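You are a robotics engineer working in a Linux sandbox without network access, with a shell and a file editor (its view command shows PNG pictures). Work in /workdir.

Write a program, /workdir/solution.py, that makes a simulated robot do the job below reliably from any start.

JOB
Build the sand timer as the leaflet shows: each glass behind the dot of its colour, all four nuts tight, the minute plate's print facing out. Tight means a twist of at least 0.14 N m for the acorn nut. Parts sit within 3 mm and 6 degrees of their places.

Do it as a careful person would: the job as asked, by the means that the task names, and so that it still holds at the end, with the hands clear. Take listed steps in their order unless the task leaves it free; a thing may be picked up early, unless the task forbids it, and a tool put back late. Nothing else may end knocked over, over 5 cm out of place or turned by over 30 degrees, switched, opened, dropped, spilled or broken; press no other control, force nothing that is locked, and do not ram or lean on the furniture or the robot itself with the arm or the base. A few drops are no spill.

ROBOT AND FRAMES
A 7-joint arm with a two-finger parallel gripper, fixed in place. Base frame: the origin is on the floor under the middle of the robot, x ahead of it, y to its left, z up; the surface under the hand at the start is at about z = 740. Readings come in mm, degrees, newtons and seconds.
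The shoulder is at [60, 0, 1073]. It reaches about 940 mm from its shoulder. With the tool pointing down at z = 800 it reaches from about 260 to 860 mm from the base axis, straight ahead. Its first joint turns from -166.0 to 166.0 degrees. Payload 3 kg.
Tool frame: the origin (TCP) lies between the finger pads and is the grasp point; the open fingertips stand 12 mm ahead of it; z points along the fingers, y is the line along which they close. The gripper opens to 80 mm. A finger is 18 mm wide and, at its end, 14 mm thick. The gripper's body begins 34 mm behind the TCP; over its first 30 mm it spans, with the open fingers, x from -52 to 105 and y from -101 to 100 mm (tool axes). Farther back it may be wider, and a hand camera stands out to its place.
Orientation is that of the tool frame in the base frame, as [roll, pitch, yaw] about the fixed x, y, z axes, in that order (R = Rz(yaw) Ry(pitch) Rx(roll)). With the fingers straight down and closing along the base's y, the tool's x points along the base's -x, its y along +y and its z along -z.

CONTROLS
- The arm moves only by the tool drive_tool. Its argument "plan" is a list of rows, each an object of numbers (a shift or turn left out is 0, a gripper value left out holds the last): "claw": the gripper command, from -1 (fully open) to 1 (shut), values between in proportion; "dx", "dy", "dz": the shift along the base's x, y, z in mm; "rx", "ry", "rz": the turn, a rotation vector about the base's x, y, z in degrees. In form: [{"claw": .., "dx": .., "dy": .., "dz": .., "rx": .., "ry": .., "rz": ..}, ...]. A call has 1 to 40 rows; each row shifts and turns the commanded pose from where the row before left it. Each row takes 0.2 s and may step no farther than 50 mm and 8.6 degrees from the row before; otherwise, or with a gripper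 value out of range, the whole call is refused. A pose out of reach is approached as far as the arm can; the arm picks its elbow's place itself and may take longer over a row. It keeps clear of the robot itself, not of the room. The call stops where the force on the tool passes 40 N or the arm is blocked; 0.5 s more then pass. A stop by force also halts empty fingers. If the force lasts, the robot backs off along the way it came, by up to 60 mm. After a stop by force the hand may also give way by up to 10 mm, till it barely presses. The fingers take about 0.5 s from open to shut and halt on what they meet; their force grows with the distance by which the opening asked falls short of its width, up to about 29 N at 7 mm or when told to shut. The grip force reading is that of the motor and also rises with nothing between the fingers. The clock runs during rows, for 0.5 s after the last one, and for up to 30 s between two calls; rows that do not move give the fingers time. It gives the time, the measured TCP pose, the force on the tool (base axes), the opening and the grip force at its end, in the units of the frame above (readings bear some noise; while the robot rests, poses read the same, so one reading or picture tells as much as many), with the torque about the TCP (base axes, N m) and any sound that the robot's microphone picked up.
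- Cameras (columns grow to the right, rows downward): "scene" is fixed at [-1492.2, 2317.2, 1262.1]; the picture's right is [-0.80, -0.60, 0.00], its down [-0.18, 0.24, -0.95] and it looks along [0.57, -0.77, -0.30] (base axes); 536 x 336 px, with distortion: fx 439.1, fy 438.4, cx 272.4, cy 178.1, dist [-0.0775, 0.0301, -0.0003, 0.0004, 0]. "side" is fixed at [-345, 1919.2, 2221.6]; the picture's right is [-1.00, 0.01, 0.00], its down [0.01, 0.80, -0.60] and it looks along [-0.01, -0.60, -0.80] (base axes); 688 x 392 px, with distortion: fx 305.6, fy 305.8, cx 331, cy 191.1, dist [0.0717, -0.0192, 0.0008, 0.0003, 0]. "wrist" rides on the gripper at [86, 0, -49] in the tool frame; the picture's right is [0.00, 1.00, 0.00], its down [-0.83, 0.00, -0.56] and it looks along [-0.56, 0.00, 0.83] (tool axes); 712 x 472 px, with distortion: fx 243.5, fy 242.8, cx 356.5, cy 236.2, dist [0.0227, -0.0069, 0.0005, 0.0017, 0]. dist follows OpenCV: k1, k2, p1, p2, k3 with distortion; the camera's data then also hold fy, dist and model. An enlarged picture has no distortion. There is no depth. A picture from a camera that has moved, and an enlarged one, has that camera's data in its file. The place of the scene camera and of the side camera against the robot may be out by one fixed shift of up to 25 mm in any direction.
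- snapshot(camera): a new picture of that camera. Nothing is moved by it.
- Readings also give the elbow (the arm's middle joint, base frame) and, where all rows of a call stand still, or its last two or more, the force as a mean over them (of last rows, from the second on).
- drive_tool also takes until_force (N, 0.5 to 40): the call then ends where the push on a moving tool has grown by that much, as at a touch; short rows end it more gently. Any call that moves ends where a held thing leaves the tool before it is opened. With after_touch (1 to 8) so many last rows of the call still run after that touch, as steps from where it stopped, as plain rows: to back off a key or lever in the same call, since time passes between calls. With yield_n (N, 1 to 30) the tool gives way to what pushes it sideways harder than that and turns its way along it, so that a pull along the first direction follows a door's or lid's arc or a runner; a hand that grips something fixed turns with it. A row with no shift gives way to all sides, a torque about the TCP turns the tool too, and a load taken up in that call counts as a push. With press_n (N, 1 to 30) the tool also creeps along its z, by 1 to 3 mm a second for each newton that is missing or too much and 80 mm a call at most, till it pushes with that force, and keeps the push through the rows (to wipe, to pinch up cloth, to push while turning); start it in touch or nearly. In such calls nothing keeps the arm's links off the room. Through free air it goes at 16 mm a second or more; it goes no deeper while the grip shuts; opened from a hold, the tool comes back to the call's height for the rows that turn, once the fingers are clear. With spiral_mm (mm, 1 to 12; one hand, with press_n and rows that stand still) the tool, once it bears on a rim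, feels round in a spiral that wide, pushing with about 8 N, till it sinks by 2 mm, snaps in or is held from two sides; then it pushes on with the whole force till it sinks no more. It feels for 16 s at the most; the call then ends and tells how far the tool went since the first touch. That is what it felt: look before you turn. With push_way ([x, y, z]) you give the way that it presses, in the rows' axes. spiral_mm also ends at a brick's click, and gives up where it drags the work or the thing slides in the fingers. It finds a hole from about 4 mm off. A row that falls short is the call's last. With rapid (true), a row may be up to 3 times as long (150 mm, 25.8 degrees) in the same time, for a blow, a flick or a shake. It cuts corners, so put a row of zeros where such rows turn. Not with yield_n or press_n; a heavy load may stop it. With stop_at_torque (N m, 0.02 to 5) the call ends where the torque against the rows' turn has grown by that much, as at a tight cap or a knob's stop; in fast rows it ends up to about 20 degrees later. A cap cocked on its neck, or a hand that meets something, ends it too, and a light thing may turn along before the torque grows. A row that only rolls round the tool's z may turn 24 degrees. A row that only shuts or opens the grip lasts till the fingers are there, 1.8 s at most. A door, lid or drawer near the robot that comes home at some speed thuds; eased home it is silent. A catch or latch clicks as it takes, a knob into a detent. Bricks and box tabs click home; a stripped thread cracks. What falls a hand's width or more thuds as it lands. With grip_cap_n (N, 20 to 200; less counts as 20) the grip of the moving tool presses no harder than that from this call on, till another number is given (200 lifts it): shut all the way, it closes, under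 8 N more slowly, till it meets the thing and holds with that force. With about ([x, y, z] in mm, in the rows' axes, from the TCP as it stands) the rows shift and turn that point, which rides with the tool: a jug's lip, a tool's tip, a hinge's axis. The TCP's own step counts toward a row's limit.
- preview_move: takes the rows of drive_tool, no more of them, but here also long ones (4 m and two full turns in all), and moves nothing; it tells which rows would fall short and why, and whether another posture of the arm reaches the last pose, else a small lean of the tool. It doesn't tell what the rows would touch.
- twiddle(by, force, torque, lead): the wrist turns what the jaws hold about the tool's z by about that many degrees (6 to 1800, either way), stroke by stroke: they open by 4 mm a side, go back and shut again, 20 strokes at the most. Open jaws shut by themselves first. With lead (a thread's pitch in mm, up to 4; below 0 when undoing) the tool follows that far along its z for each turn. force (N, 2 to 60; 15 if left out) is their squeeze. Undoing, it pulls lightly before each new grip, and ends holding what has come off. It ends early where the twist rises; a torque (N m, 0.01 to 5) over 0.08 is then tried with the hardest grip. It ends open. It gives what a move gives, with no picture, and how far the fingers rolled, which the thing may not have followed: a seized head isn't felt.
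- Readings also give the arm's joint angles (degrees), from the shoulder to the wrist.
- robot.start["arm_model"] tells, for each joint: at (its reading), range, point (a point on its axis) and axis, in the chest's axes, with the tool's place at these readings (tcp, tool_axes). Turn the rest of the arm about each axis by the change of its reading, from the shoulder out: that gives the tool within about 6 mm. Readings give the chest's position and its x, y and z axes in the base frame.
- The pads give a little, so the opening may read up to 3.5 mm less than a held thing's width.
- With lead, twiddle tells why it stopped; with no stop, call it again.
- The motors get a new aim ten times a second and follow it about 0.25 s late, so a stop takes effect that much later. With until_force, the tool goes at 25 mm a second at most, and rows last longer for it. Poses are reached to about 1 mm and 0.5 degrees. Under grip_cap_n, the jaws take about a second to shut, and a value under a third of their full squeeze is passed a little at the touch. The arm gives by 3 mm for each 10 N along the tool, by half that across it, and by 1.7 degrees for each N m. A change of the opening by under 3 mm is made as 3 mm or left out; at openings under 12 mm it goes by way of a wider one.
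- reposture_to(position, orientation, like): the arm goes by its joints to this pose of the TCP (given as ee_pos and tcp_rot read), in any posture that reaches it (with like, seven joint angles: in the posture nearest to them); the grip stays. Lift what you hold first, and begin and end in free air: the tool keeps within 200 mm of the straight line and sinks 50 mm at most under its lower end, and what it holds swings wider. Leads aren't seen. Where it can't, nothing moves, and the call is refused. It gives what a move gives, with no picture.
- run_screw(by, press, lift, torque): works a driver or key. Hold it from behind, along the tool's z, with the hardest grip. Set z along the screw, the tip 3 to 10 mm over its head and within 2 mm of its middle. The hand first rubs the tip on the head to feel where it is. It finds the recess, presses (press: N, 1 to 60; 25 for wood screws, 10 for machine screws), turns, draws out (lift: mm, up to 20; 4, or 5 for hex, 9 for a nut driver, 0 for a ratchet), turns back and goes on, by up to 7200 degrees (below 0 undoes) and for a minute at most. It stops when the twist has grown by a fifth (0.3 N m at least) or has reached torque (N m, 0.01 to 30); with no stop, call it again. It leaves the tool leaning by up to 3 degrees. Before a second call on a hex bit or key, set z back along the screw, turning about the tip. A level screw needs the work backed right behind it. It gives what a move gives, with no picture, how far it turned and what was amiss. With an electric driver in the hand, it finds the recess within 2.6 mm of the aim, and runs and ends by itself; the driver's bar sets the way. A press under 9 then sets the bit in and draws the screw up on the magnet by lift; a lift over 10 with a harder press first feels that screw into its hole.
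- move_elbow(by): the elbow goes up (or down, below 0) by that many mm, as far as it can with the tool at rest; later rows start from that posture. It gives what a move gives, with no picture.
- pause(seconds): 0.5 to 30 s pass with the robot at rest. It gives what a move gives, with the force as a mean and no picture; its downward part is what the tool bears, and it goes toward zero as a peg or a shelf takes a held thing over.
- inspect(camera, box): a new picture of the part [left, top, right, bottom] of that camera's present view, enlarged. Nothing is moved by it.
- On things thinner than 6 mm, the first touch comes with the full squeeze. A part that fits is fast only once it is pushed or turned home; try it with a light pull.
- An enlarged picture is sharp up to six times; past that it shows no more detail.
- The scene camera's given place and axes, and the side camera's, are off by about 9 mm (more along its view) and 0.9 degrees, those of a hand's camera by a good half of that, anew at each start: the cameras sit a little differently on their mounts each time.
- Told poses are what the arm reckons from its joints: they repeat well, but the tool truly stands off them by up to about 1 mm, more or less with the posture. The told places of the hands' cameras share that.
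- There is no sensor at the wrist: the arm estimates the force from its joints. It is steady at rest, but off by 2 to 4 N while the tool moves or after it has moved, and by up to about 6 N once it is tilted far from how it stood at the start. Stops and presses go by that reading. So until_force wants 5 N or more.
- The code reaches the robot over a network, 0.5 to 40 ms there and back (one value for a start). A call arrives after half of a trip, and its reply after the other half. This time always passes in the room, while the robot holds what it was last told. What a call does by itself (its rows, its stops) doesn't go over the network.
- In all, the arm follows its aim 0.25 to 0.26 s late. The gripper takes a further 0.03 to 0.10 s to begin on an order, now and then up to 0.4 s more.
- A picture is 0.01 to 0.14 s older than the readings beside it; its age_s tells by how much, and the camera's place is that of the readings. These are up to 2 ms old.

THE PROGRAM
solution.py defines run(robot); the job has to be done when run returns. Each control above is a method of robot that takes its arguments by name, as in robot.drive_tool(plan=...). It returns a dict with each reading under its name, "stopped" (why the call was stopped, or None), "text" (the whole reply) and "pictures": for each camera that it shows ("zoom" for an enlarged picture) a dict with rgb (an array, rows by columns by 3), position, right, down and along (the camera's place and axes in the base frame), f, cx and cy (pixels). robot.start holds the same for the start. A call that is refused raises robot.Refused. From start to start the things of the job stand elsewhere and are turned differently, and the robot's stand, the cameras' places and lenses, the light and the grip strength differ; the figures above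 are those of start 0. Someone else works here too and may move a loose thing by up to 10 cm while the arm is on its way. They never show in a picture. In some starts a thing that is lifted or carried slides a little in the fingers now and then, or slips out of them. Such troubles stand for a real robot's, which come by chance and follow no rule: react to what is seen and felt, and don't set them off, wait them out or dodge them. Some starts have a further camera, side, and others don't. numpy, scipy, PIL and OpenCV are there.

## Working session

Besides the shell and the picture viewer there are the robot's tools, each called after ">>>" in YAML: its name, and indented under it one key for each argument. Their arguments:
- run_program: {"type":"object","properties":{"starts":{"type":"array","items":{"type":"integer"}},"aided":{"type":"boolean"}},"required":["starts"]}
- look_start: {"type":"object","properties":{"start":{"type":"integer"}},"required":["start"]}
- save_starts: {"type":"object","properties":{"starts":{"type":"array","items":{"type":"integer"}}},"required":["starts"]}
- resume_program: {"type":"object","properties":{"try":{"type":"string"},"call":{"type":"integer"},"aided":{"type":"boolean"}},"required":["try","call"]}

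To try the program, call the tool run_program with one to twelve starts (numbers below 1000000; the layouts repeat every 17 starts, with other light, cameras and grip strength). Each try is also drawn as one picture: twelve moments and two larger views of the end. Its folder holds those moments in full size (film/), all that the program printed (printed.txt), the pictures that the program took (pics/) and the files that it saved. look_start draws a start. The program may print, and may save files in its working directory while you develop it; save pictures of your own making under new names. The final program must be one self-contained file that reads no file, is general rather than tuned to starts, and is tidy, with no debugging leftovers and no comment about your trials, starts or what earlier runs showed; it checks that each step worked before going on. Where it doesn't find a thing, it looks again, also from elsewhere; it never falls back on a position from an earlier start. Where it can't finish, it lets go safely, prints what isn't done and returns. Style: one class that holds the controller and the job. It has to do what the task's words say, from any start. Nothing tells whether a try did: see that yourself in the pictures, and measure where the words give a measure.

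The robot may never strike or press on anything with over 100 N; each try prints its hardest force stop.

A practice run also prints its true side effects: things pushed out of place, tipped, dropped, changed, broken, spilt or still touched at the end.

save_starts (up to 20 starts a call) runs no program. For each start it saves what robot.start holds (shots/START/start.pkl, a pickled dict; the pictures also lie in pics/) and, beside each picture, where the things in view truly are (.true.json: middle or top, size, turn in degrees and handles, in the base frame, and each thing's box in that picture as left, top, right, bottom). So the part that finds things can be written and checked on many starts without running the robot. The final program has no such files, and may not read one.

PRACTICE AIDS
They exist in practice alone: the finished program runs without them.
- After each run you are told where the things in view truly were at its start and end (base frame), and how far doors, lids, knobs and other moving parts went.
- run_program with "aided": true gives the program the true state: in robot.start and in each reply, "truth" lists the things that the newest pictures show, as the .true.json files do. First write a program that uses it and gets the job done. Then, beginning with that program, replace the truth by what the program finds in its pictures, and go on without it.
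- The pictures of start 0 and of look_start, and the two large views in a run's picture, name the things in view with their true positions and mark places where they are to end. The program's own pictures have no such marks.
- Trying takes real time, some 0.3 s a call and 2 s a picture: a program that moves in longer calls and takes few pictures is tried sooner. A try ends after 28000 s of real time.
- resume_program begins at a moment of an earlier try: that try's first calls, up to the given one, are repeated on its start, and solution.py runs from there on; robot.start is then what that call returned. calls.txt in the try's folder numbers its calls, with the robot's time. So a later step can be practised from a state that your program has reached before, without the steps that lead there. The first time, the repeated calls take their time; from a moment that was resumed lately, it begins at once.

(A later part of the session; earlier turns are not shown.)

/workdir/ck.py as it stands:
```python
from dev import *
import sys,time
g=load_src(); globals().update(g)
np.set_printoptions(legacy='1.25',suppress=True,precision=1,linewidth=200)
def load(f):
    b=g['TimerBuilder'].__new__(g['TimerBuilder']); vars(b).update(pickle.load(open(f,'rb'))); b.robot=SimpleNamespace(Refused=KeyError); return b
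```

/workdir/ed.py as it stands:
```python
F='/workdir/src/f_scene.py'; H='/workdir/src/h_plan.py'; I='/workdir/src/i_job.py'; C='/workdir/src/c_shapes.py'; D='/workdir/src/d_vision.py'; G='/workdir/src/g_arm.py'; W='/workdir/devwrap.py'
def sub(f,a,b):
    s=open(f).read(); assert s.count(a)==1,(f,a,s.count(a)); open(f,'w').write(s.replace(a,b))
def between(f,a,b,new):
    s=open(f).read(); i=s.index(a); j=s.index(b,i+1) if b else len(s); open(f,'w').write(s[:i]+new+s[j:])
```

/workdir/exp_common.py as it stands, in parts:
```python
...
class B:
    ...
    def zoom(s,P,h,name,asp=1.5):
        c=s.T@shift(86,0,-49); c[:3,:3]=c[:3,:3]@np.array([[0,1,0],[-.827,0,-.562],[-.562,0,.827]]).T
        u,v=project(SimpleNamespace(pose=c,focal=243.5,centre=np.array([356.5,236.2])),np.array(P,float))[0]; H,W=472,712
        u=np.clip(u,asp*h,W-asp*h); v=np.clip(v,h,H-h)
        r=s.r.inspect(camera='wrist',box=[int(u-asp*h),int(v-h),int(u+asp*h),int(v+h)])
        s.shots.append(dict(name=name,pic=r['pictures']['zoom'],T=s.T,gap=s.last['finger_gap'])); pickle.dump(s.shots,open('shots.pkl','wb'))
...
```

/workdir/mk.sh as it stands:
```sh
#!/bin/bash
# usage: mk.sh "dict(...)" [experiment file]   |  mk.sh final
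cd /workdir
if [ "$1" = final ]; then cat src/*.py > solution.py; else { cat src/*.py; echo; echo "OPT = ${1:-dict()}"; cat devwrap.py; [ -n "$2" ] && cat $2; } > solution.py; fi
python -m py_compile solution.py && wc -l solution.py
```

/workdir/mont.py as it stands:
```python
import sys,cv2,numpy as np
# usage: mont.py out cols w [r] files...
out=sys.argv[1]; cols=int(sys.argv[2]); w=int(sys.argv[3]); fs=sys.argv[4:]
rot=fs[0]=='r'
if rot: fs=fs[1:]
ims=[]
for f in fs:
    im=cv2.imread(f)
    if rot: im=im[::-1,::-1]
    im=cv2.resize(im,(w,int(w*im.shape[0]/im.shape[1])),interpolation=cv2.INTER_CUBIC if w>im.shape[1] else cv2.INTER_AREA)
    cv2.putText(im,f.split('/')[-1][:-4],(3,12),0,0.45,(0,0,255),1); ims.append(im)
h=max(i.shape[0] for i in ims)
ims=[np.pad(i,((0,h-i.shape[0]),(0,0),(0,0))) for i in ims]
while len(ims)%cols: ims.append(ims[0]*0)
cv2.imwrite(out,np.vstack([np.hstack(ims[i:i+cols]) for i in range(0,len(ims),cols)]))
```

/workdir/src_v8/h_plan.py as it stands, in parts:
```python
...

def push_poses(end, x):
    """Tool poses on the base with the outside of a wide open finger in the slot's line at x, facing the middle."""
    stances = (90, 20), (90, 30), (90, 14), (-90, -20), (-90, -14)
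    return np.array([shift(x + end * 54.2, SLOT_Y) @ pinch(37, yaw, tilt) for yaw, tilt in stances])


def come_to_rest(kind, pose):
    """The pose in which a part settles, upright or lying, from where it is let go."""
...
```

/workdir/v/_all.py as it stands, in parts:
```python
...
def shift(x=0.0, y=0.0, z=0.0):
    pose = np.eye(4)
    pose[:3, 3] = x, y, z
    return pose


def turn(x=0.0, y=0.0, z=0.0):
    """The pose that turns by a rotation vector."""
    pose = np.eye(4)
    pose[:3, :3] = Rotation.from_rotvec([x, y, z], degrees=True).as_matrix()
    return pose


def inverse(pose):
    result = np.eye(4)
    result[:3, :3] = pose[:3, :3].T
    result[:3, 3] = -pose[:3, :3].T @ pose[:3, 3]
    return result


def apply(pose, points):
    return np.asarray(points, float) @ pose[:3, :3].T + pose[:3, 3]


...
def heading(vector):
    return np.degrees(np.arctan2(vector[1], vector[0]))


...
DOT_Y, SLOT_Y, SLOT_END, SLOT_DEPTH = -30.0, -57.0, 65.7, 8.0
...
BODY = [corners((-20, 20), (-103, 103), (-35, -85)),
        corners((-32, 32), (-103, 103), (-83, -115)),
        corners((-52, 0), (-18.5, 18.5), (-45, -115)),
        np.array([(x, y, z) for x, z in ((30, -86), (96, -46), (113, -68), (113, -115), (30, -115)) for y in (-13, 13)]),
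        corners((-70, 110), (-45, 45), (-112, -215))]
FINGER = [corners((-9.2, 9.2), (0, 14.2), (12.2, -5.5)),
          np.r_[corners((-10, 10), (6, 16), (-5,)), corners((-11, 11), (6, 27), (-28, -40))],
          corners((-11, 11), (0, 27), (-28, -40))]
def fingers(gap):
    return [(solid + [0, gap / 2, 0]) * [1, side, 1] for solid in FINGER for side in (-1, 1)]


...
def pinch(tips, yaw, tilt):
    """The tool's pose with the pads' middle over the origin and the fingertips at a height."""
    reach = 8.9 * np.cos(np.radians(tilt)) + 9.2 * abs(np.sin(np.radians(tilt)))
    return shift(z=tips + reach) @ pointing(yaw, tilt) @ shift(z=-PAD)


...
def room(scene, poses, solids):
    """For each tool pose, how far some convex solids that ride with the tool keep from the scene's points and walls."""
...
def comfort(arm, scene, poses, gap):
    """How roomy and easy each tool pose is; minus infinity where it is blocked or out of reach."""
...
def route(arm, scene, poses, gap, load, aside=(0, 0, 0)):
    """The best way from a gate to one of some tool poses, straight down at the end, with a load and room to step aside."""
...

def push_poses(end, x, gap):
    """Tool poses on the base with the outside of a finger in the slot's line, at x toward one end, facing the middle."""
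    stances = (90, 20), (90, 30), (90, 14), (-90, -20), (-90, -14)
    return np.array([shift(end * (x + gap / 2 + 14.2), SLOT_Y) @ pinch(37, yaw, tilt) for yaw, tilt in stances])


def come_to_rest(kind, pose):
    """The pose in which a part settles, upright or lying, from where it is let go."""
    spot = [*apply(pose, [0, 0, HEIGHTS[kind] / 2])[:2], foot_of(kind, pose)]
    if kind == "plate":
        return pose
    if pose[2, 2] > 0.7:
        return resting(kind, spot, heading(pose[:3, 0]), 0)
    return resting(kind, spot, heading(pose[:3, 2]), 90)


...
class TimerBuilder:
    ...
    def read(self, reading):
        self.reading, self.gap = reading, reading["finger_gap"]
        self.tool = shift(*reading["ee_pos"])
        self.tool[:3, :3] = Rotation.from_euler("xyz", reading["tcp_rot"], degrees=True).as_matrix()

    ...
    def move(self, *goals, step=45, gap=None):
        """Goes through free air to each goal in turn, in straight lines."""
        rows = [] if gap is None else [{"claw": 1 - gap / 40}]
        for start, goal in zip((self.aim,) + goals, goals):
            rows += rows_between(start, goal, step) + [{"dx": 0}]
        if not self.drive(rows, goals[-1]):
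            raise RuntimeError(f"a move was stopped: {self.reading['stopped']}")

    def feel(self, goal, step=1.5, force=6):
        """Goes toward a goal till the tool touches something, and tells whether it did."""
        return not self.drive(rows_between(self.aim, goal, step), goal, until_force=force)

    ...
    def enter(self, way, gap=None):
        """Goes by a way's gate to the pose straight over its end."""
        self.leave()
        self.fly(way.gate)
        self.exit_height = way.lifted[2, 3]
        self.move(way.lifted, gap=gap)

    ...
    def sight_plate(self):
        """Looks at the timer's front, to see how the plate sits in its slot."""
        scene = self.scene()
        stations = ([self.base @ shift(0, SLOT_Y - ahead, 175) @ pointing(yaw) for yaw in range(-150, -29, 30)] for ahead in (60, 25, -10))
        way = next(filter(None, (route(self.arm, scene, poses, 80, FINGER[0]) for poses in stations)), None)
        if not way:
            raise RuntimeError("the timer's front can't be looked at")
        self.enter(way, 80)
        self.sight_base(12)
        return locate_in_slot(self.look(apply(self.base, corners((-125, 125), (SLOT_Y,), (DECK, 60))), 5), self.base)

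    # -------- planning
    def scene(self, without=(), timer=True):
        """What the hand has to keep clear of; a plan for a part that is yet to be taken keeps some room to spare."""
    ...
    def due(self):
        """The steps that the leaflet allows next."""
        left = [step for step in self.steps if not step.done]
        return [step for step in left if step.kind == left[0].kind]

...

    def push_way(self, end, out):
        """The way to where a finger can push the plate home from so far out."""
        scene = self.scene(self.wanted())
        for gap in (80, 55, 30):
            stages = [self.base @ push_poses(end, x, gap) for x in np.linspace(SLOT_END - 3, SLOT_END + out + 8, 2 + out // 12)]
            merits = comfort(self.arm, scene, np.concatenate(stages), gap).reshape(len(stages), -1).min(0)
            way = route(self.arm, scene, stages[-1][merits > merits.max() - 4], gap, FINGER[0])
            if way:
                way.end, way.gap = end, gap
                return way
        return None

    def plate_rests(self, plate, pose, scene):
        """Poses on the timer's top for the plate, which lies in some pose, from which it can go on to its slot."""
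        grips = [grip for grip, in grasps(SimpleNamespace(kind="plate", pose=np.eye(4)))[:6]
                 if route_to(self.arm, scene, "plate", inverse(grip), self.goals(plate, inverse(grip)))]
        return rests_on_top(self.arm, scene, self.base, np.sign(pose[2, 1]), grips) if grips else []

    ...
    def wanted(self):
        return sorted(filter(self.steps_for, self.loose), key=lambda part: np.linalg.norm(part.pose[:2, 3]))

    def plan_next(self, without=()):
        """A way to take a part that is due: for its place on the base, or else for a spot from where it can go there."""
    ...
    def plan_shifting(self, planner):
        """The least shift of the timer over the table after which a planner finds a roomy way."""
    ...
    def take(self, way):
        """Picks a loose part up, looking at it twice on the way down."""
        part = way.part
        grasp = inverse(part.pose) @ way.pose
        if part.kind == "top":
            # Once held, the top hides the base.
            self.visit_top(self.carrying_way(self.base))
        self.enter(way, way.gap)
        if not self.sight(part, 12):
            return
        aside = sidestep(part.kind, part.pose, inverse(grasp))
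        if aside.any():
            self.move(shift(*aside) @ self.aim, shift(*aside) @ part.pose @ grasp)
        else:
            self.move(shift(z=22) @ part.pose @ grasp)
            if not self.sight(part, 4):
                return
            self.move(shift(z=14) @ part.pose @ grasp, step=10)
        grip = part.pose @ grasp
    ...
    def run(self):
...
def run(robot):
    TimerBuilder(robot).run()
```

```bash
cd /workdir; cat > t50c.py <<'E'
from ck import *
import glob
b=load(sorted(glob.glob('runs/032_start193/ck*.pkl'))[-1]); b.last_plate=None
b.base=shift(652,9,b.table)@turn(z=107)@shift(0,12); sc=b.scene()
print([apply(inverse(b.base),p.max(0)) for p in b.pegs[:4]])
for gap in (80,55,30,0):
  print(gap)
  for x in (63,80,95,110,122):
    P=b.base@push_poses(-1,x,gap); print('  ',x,room(sc,P,BODY),room(sc,P,fingers(gap)),comfort(b.arm,sc,P,gap))
E
python t50c.py
```

```text
[array([-385.8,  -26.3,   50. ]), array([-326.5,  -36.8,   50. ]), array([-207.8,  -57.7,   50. ]), array([-267. ,  -47.1,   50. ])]
80
   63 [10.2 10.2  7.   4.7  4.7] [8.  5.5 7.4 8.  7.4] [ -4.7  -6.6  -7.   -9.9 -10.3]
   80 [12.4 16.8  7.   5.4  7. ] [8.  5.5 7.4 8.  7.4] [-3.7 -5.3 -6.9 -9.2 -8.3]
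   95 [12.4 16.8  7.   2.5  7. ] [2.7 2.7 2.7 2.7 2.7] [ -9.2 -10.4 -12.1 -18.6 -13.4]
   110 [12.4 13.7  7.  -1.   7. ] [-4.8 -4.8 -4.8 -4.8 -4.8] [-inf -inf -inf -inf -inf]
   122 [12.4 11.2  7.  -4.6  5.5] [2.6 2.6 2.6 2.6 2.6] [ -9.3  -inf -12.1  -inf -14.7]
55
   63 [-2.3  0.6 -2.3 -7.8 -7.8] [8.  5.5 7.4 8.  7.4] [-inf -inf -inf -inf -inf]
   80 [12.4 14.7  7.   7.8  7. ] [8.  5.5 7.4 8.  7.4] [-3.8 -5.  -7.  -7.3 -8.3]
   95 [12.4 16.8  7.   5.4  7. ] [10.5  9.4 10.5 10.5 10.5] [-2.6 -2.8 -5.5 -8.1 -6.8]
   110 [12.4 16.7  7.   2.5  7. ] [12.1 12.1 12.7 12.1 12.7] [ -2.6  -4.1  -5.5 -12.   -6.8]
   122 [12.4 13.7  7.  -1.   7. ] [0.7 0.7 0.7 0.7 0.7] [-14.1 -18.3 -17.   -inf -18.3]
30
   63 [ -8.8  -7.4 -10.4  -9.8 -16.7] [8.  5.5 7.4 8.  7.4] [-inf -inf -inf -inf -inf]
   80 [ 2.2  5.1  2.2 -3.3 -3.3] [8.  5.5 7.4 8.  7.4] [-12.4 -10.1 -12.8  -inf  -inf]
   95 [12.4 16.8  7.   7.8  7. ] [10.5  9.4 10.5 10.5 10.5] [-2.7 -1.8 -5.5 -6.3 -6.8]
   110 [12.4 16.8  7.   5.4  7. ] [12.1 12.1 13.  12.1 13. ] [-2.6 -2.8 -5.5 -8.1 -6.8]
   122 [12.4 16.7  7.   2.5  7. ] [16.7 15.8 17.  16.7 17. ] [ -2.6  -4.   -5.5 -12.   -6.8]
0
   63 [-12.5 -12.2 -12.5  -9.8 -17.4] [8.  5.5 7.4 8.  7.4] [-inf -inf -inf -inf -inf]
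   80 [ -8.4  -5.3  -9.   -9.8 -17.4] [8.  5.5 7.4 8.  7.4] [-inf -inf -inf -inf -inf]
   95 [ 2.2  5.1  2.2 -3.3 -3.3] [10.5  9.4 10.5 10.5 10.5] [-11.3  -7.4 -11.3  -inf  -inf]
   110 [12.4 16.8  7.   7.8  7. ] [12.1 12.1 13.  12.1 13. ] [-2.7 -1.5 -5.5 -6.3 -6.8]
   122 [12.4 16.8  7.   5.4  7. ] [17. 17. 17. 17. 17.] [-2.6 -2.5 -5.5 -8.1 -6.8]
```

```bash
cd /workdir; python - <<'E'
from ed import *
between(H,'def push_poses(end, x, gap):','def come_to_rest','''def push_poses(end, x):
    """Tool poses on the base with the outside of a wide open finger in the slot's line, at x toward one end."""
    stances = (90, 20), (90, 30), (90, 14), (-90, -20), (-90, -14)
    return np.array([shift(end * (x + 54.2), SLOT_Y) @ pinch(37, yaw, tilt) for yaw, tilt in stances])


''')
between(I,'    def push_way(self, end, out):','    def plate_rests','''    def push_way(self, end, out):
        """The way to where a finger can push the plate all the way home from so far out."""
        scene = self.scene(self.wanted())
        stages = [self.base @ push_poses(end, x) for x in np.linspace(SLOT_END - 3, SLOT_END + out + 8, 2 + out // 12)]
        merits = comfort(self.arm, scene, np.concatenate(stages), 80).reshape(len(stages), -1).min(0)
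        way = route(self.arm, scene, stages[-1][merits > merits.max() - 4], 80, FINGER[0])
        if way:
            way.end = end
        return way

''')
sub(I,'''        self.enter(way, way.gap)
        self.move(shift(z=30) @ way.pose)
        if self.feel(way.pose, 3, 7):
            raise RuntimeError("the hand met something beside the plate")''','''        self.enter(way, 80)
        self.move(shift(z=30) @ way.pose)
        if self.feel(way.pose, 3, 7):
            raise RuntimeError("the hand met something beside the plate")''')
E
cat > t52.py <<'E'
from ck import *
import glob,re
seen={}
for r in sorted(glob.glob('runs/032_*')+glob.glob('runs/027_*')):
    cks=sorted(glob.glob(r+'/ck*.pkl'))
    for c in cks:
        b=load(c); b.last_plate=None
        if b.due() and b.due()[0].kind=='plate' and not b.held and b.surveyed and b.wanted(): break
    else: continue
    t=time.process_time()
    w=b.plan_next()
    if w: s='merit %.0f'%w.merit
    else:
        g=b.plan_shifting(b.plan_next); s='shift %s'%(None if g is None else (g-b.base)[:2,3])
    print(r,int(r.split('start')[1])%17,b.base[:2,3],'%.0f'%heading(b.base[:3,0]),s,'%.1f'%(time.process_time()-t))
E
python t52.py
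```

```text
runs/027_start171 1 [657.6  34.2] -100 merit -17 2.0
runs/027_start173 3 [517.5  50.5] -18 merit -12 9.8
runs/027_start176 6 [636.1   3.6] 104 shift [-26. -15.] 32.6
runs/027_start177 7 [601.9 133.9] 94 merit -13 6.8
runs/027_start179 9 [665.1 -14. ] -95 merit -15 5.8
runs/027_start180 10 [657.9 -27.3] -85 merit -13 4.0
runs/027_start181 11 [483.2  33.2] -9 merit -23 1.2
runs/027_start182 12 [622.9 -88.5] -89 shift [-30.   0.] 22.1
runs/027_start183 13 [631.3  -2.6] 56 merit -25 0.8
runs/027_start184 14 [612.5  84.7] 73 merit -24 0.9
runs/027_start185 15 [464.6 540.6] -49 shift [-60.6 -35. ] 23.3
runs/032_start187 0 [586.  -35.3] 169 shift [-15. -26.] 43.0
runs/032_start188 1 [658.4  32.3] -101 merit -21 1.9
runs/032_start190 3 [510.6  44.6] -19 merit -12 10.2
runs/032_start191 4 [603.2  95.9] -90 merit -19 2.4
runs/032_start192 5 [574.9  84.4] 160 merit -12 5.4
runs/032_start193 6 [642.9   6.8] 106 shift [-26. -15.] 39.3
runs/032_start194 7 [607.5 134.8] 94 merit -13 7.5
runs/032_start196 9 [667.  -16.7] -94 merit -15 4.9
runs/032_start197 10 [654.6 -26.3] -86 merit -13 4.7
runs/032_start203 16 [452.9 138.7] -58 shift [30.  0.] 39.4
```

```bash
cd /workdir; cat > endm.sh <<'E'
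#!/bin/bash
# montage of the last zoom picture of each try of a run
fs=""; for r in runs/$1_start*; do f=$(ls $r/pics/*zoom.png | sort -V | tail -1); cp $f v/e_$(basename $r).png; fs="$fs v/e_$(basename $r).png"; done
python mont.py v/m.png 3 520 $fs
E
chmod +x endm.sh; ./endm.sh 037
```

```text
(no output)
```

View /workdir/v/m.png

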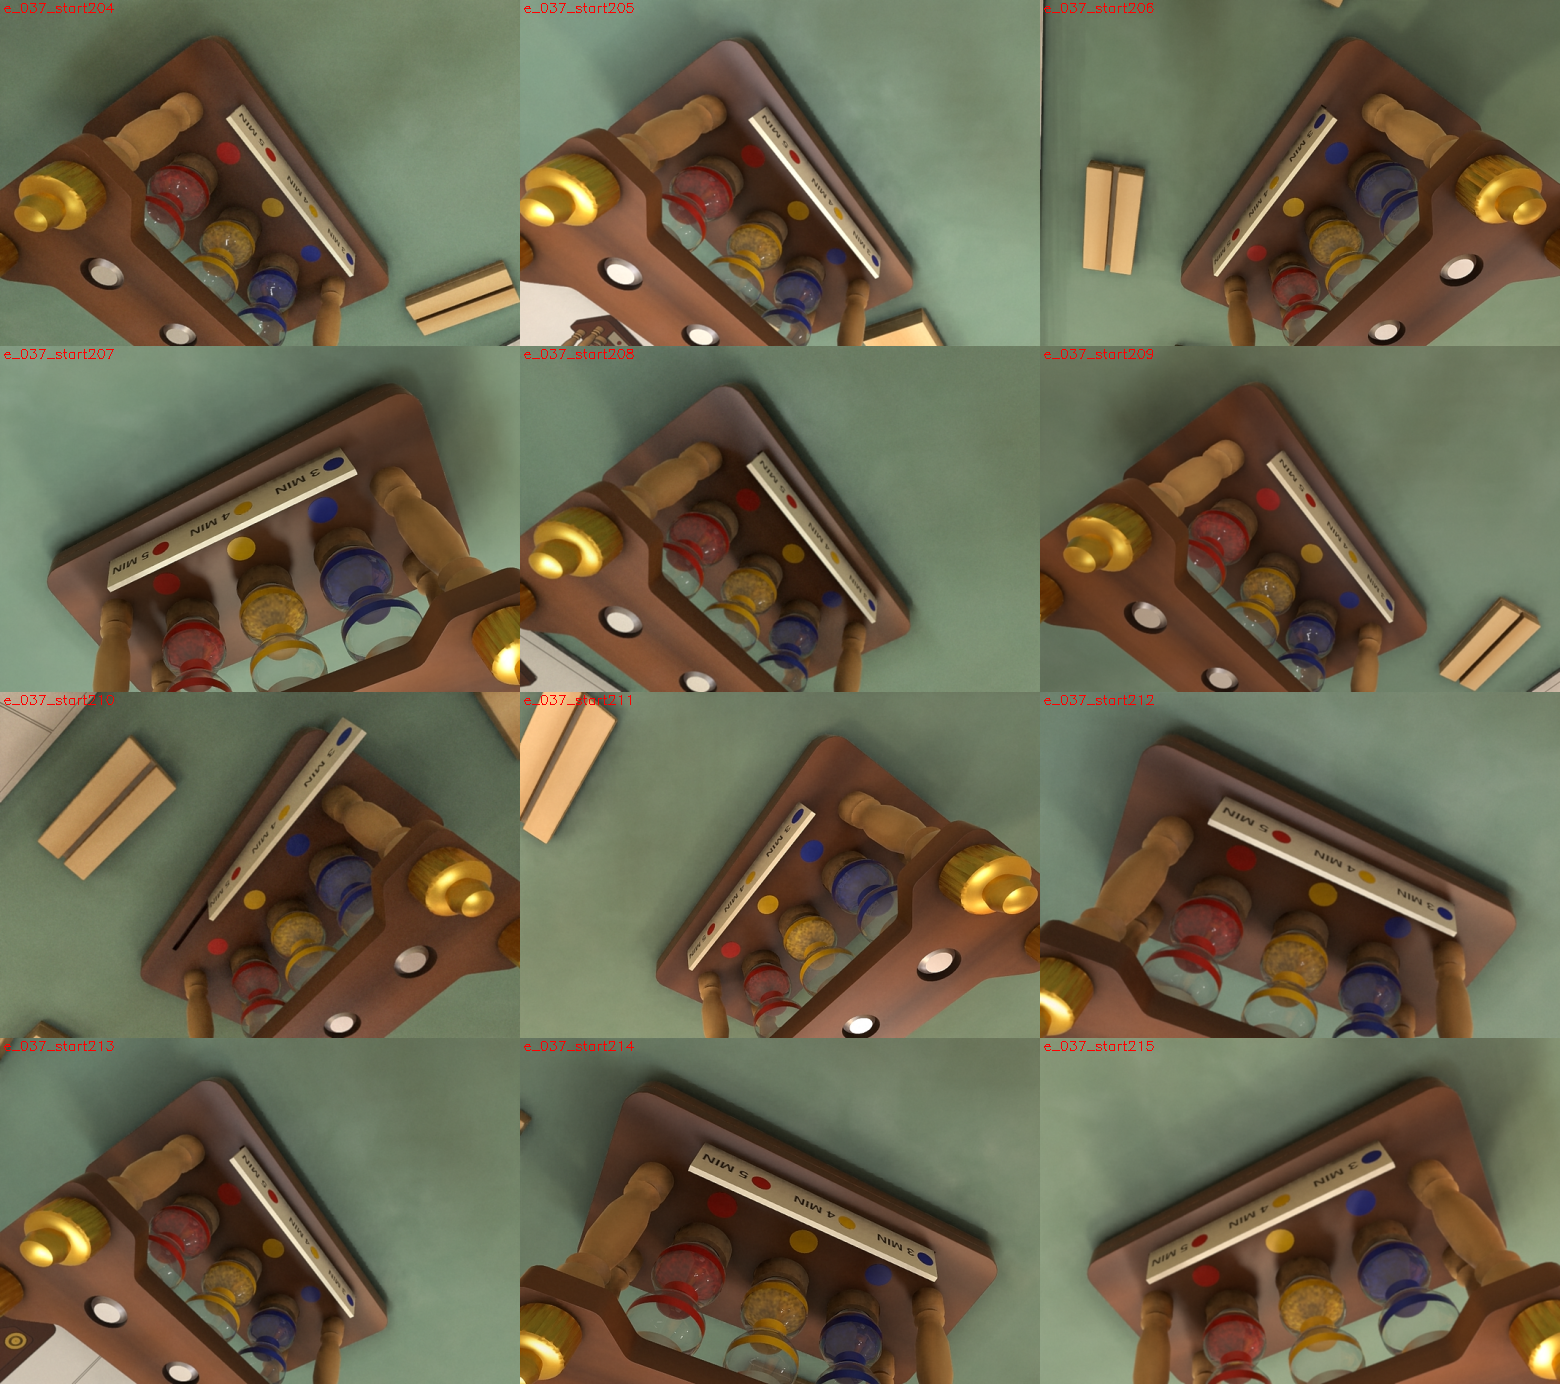

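```bash
cd /workdir; python - <<'E'
s=open('exp20.py').read()
s=s.replace("    b.run()","""    push, b0 = b.push_way, b.base.copy()
    b.push_way = lambda end, out: push(end, out) if np.linalg.norm((b.base - b0)[:2, 3]) > 35 else None
    b.run()""")
open('exp21.py','w').write(s)
E
./mk.sh "dict(troubles=5, resume='/workdir/runs/034_start157/ck0306.pkl')" exp21.py
```

```text
2322 solution.py
```

>>> resume_program:
  try: "034_start157"
  call: 306
  aided: true

```text
start 157: the program ran to its end; ended at 470 s after 84 calls; force stops 0; side effects: none; picture: runs/038_start157/film.png
truly, at the start (base frame, mm): timer base middle [596.0, 95.0, 808.0], turned -90.0 degrees; cork seat middle [580.0, 275.0, 750.0], turned -3.0 degrees; blue sand glass middle [725.0, 271.0, 793.0], turned 99.0 degrees; steel cap middle [689.0, 461.0, 753.0], turned -18.0 degrees; cork seat middle [598.0, 514.0, 750.0], turned -179.0 degrees; yellow sand glass middle [735.0, 201.0, 793.0], turned 99.0 degrees; steel cap middle [610.0, 330.0, 753.0], turned -23.0 degrees; cork seat middle [471.0, 112.0, 750.0], turned -6.0 degrees; red sand glass middle [830.0, 437.0, 787.0], turned -12.0 degrees; steel cap middle [402.0, 216.0, 753.0], turned 45.0 degrees; spindle middle [758.0, -162.0, 796.0], turned 80.0 degrees; spindle middle [748.0, -221.0, 796.0], turned 80.0 degrees; spindle middle [738.0, -280.0, 796.0], turned 80.0 degrees; spindle middle [728.0, -339.0, 796.0], turned 80.0 degrees; timer top middle [639.0, -255.0, 764.0], turned 96.0 degrees; minute plate middle [742.0, 38.0, 761.0], turned -67.0 degrees
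truly, at the end (base frame, mm): timer base middle [575.0, 58.0, 808.0], turned -90.0 degrees; cork seat middle [580.0, 275.0, 750.0], turned -3.0 degrees; blue sand glass middle [725.0, 271.0, 793.0], turned 99.0 degrees; steel cap middle [689.0, 461.0, 753.0], turned -18.0 degrees; cork seat middle [598.0, 514.0, 750.0], turned -179.0 degrees; yellow sand glass middle [735.0, 201.0, 793.0], turned 99.0 degrees; steel cap middle [610.0, 330.0, 753.0], turned -23.0 degrees; cork seat middle [471.0, 112.0, 750.0], turned -6.0 degrees; red sand glass middle [830.0, 437.0, 787.0], turned -12.0 degrees; steel cap middle [402.0, 216.0, 753.0], turned 45.0 degrees; spindle middle [615.0, 138.0, 810.0], turned 110.0 degrees; spindle middle [615.0, -22.0, 810.0], turned 51.0 degrees; spindle middle [560.0, -22.0, 810.0], turned 123.0 degrees; spindle middle [559.0, 138.0, 810.0], turned 121.0 degrees; timer top middle [587.0, 57.0, 864.0], turned 90.0 degrees; minute plate middle [530.0, 59.0, 770.0], turned -90.0 degrees
The sand timer is built.
done 19/19 sim 470 real 144 cpu 20
```

```bash
cd /workdir; cp -r src src_v9; ./mk.sh "dict(save=True)"; df -h /workdir | tail -1
```

```text
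2282 solution.py
/dev/vda        252G   27G   55G  33% /
```

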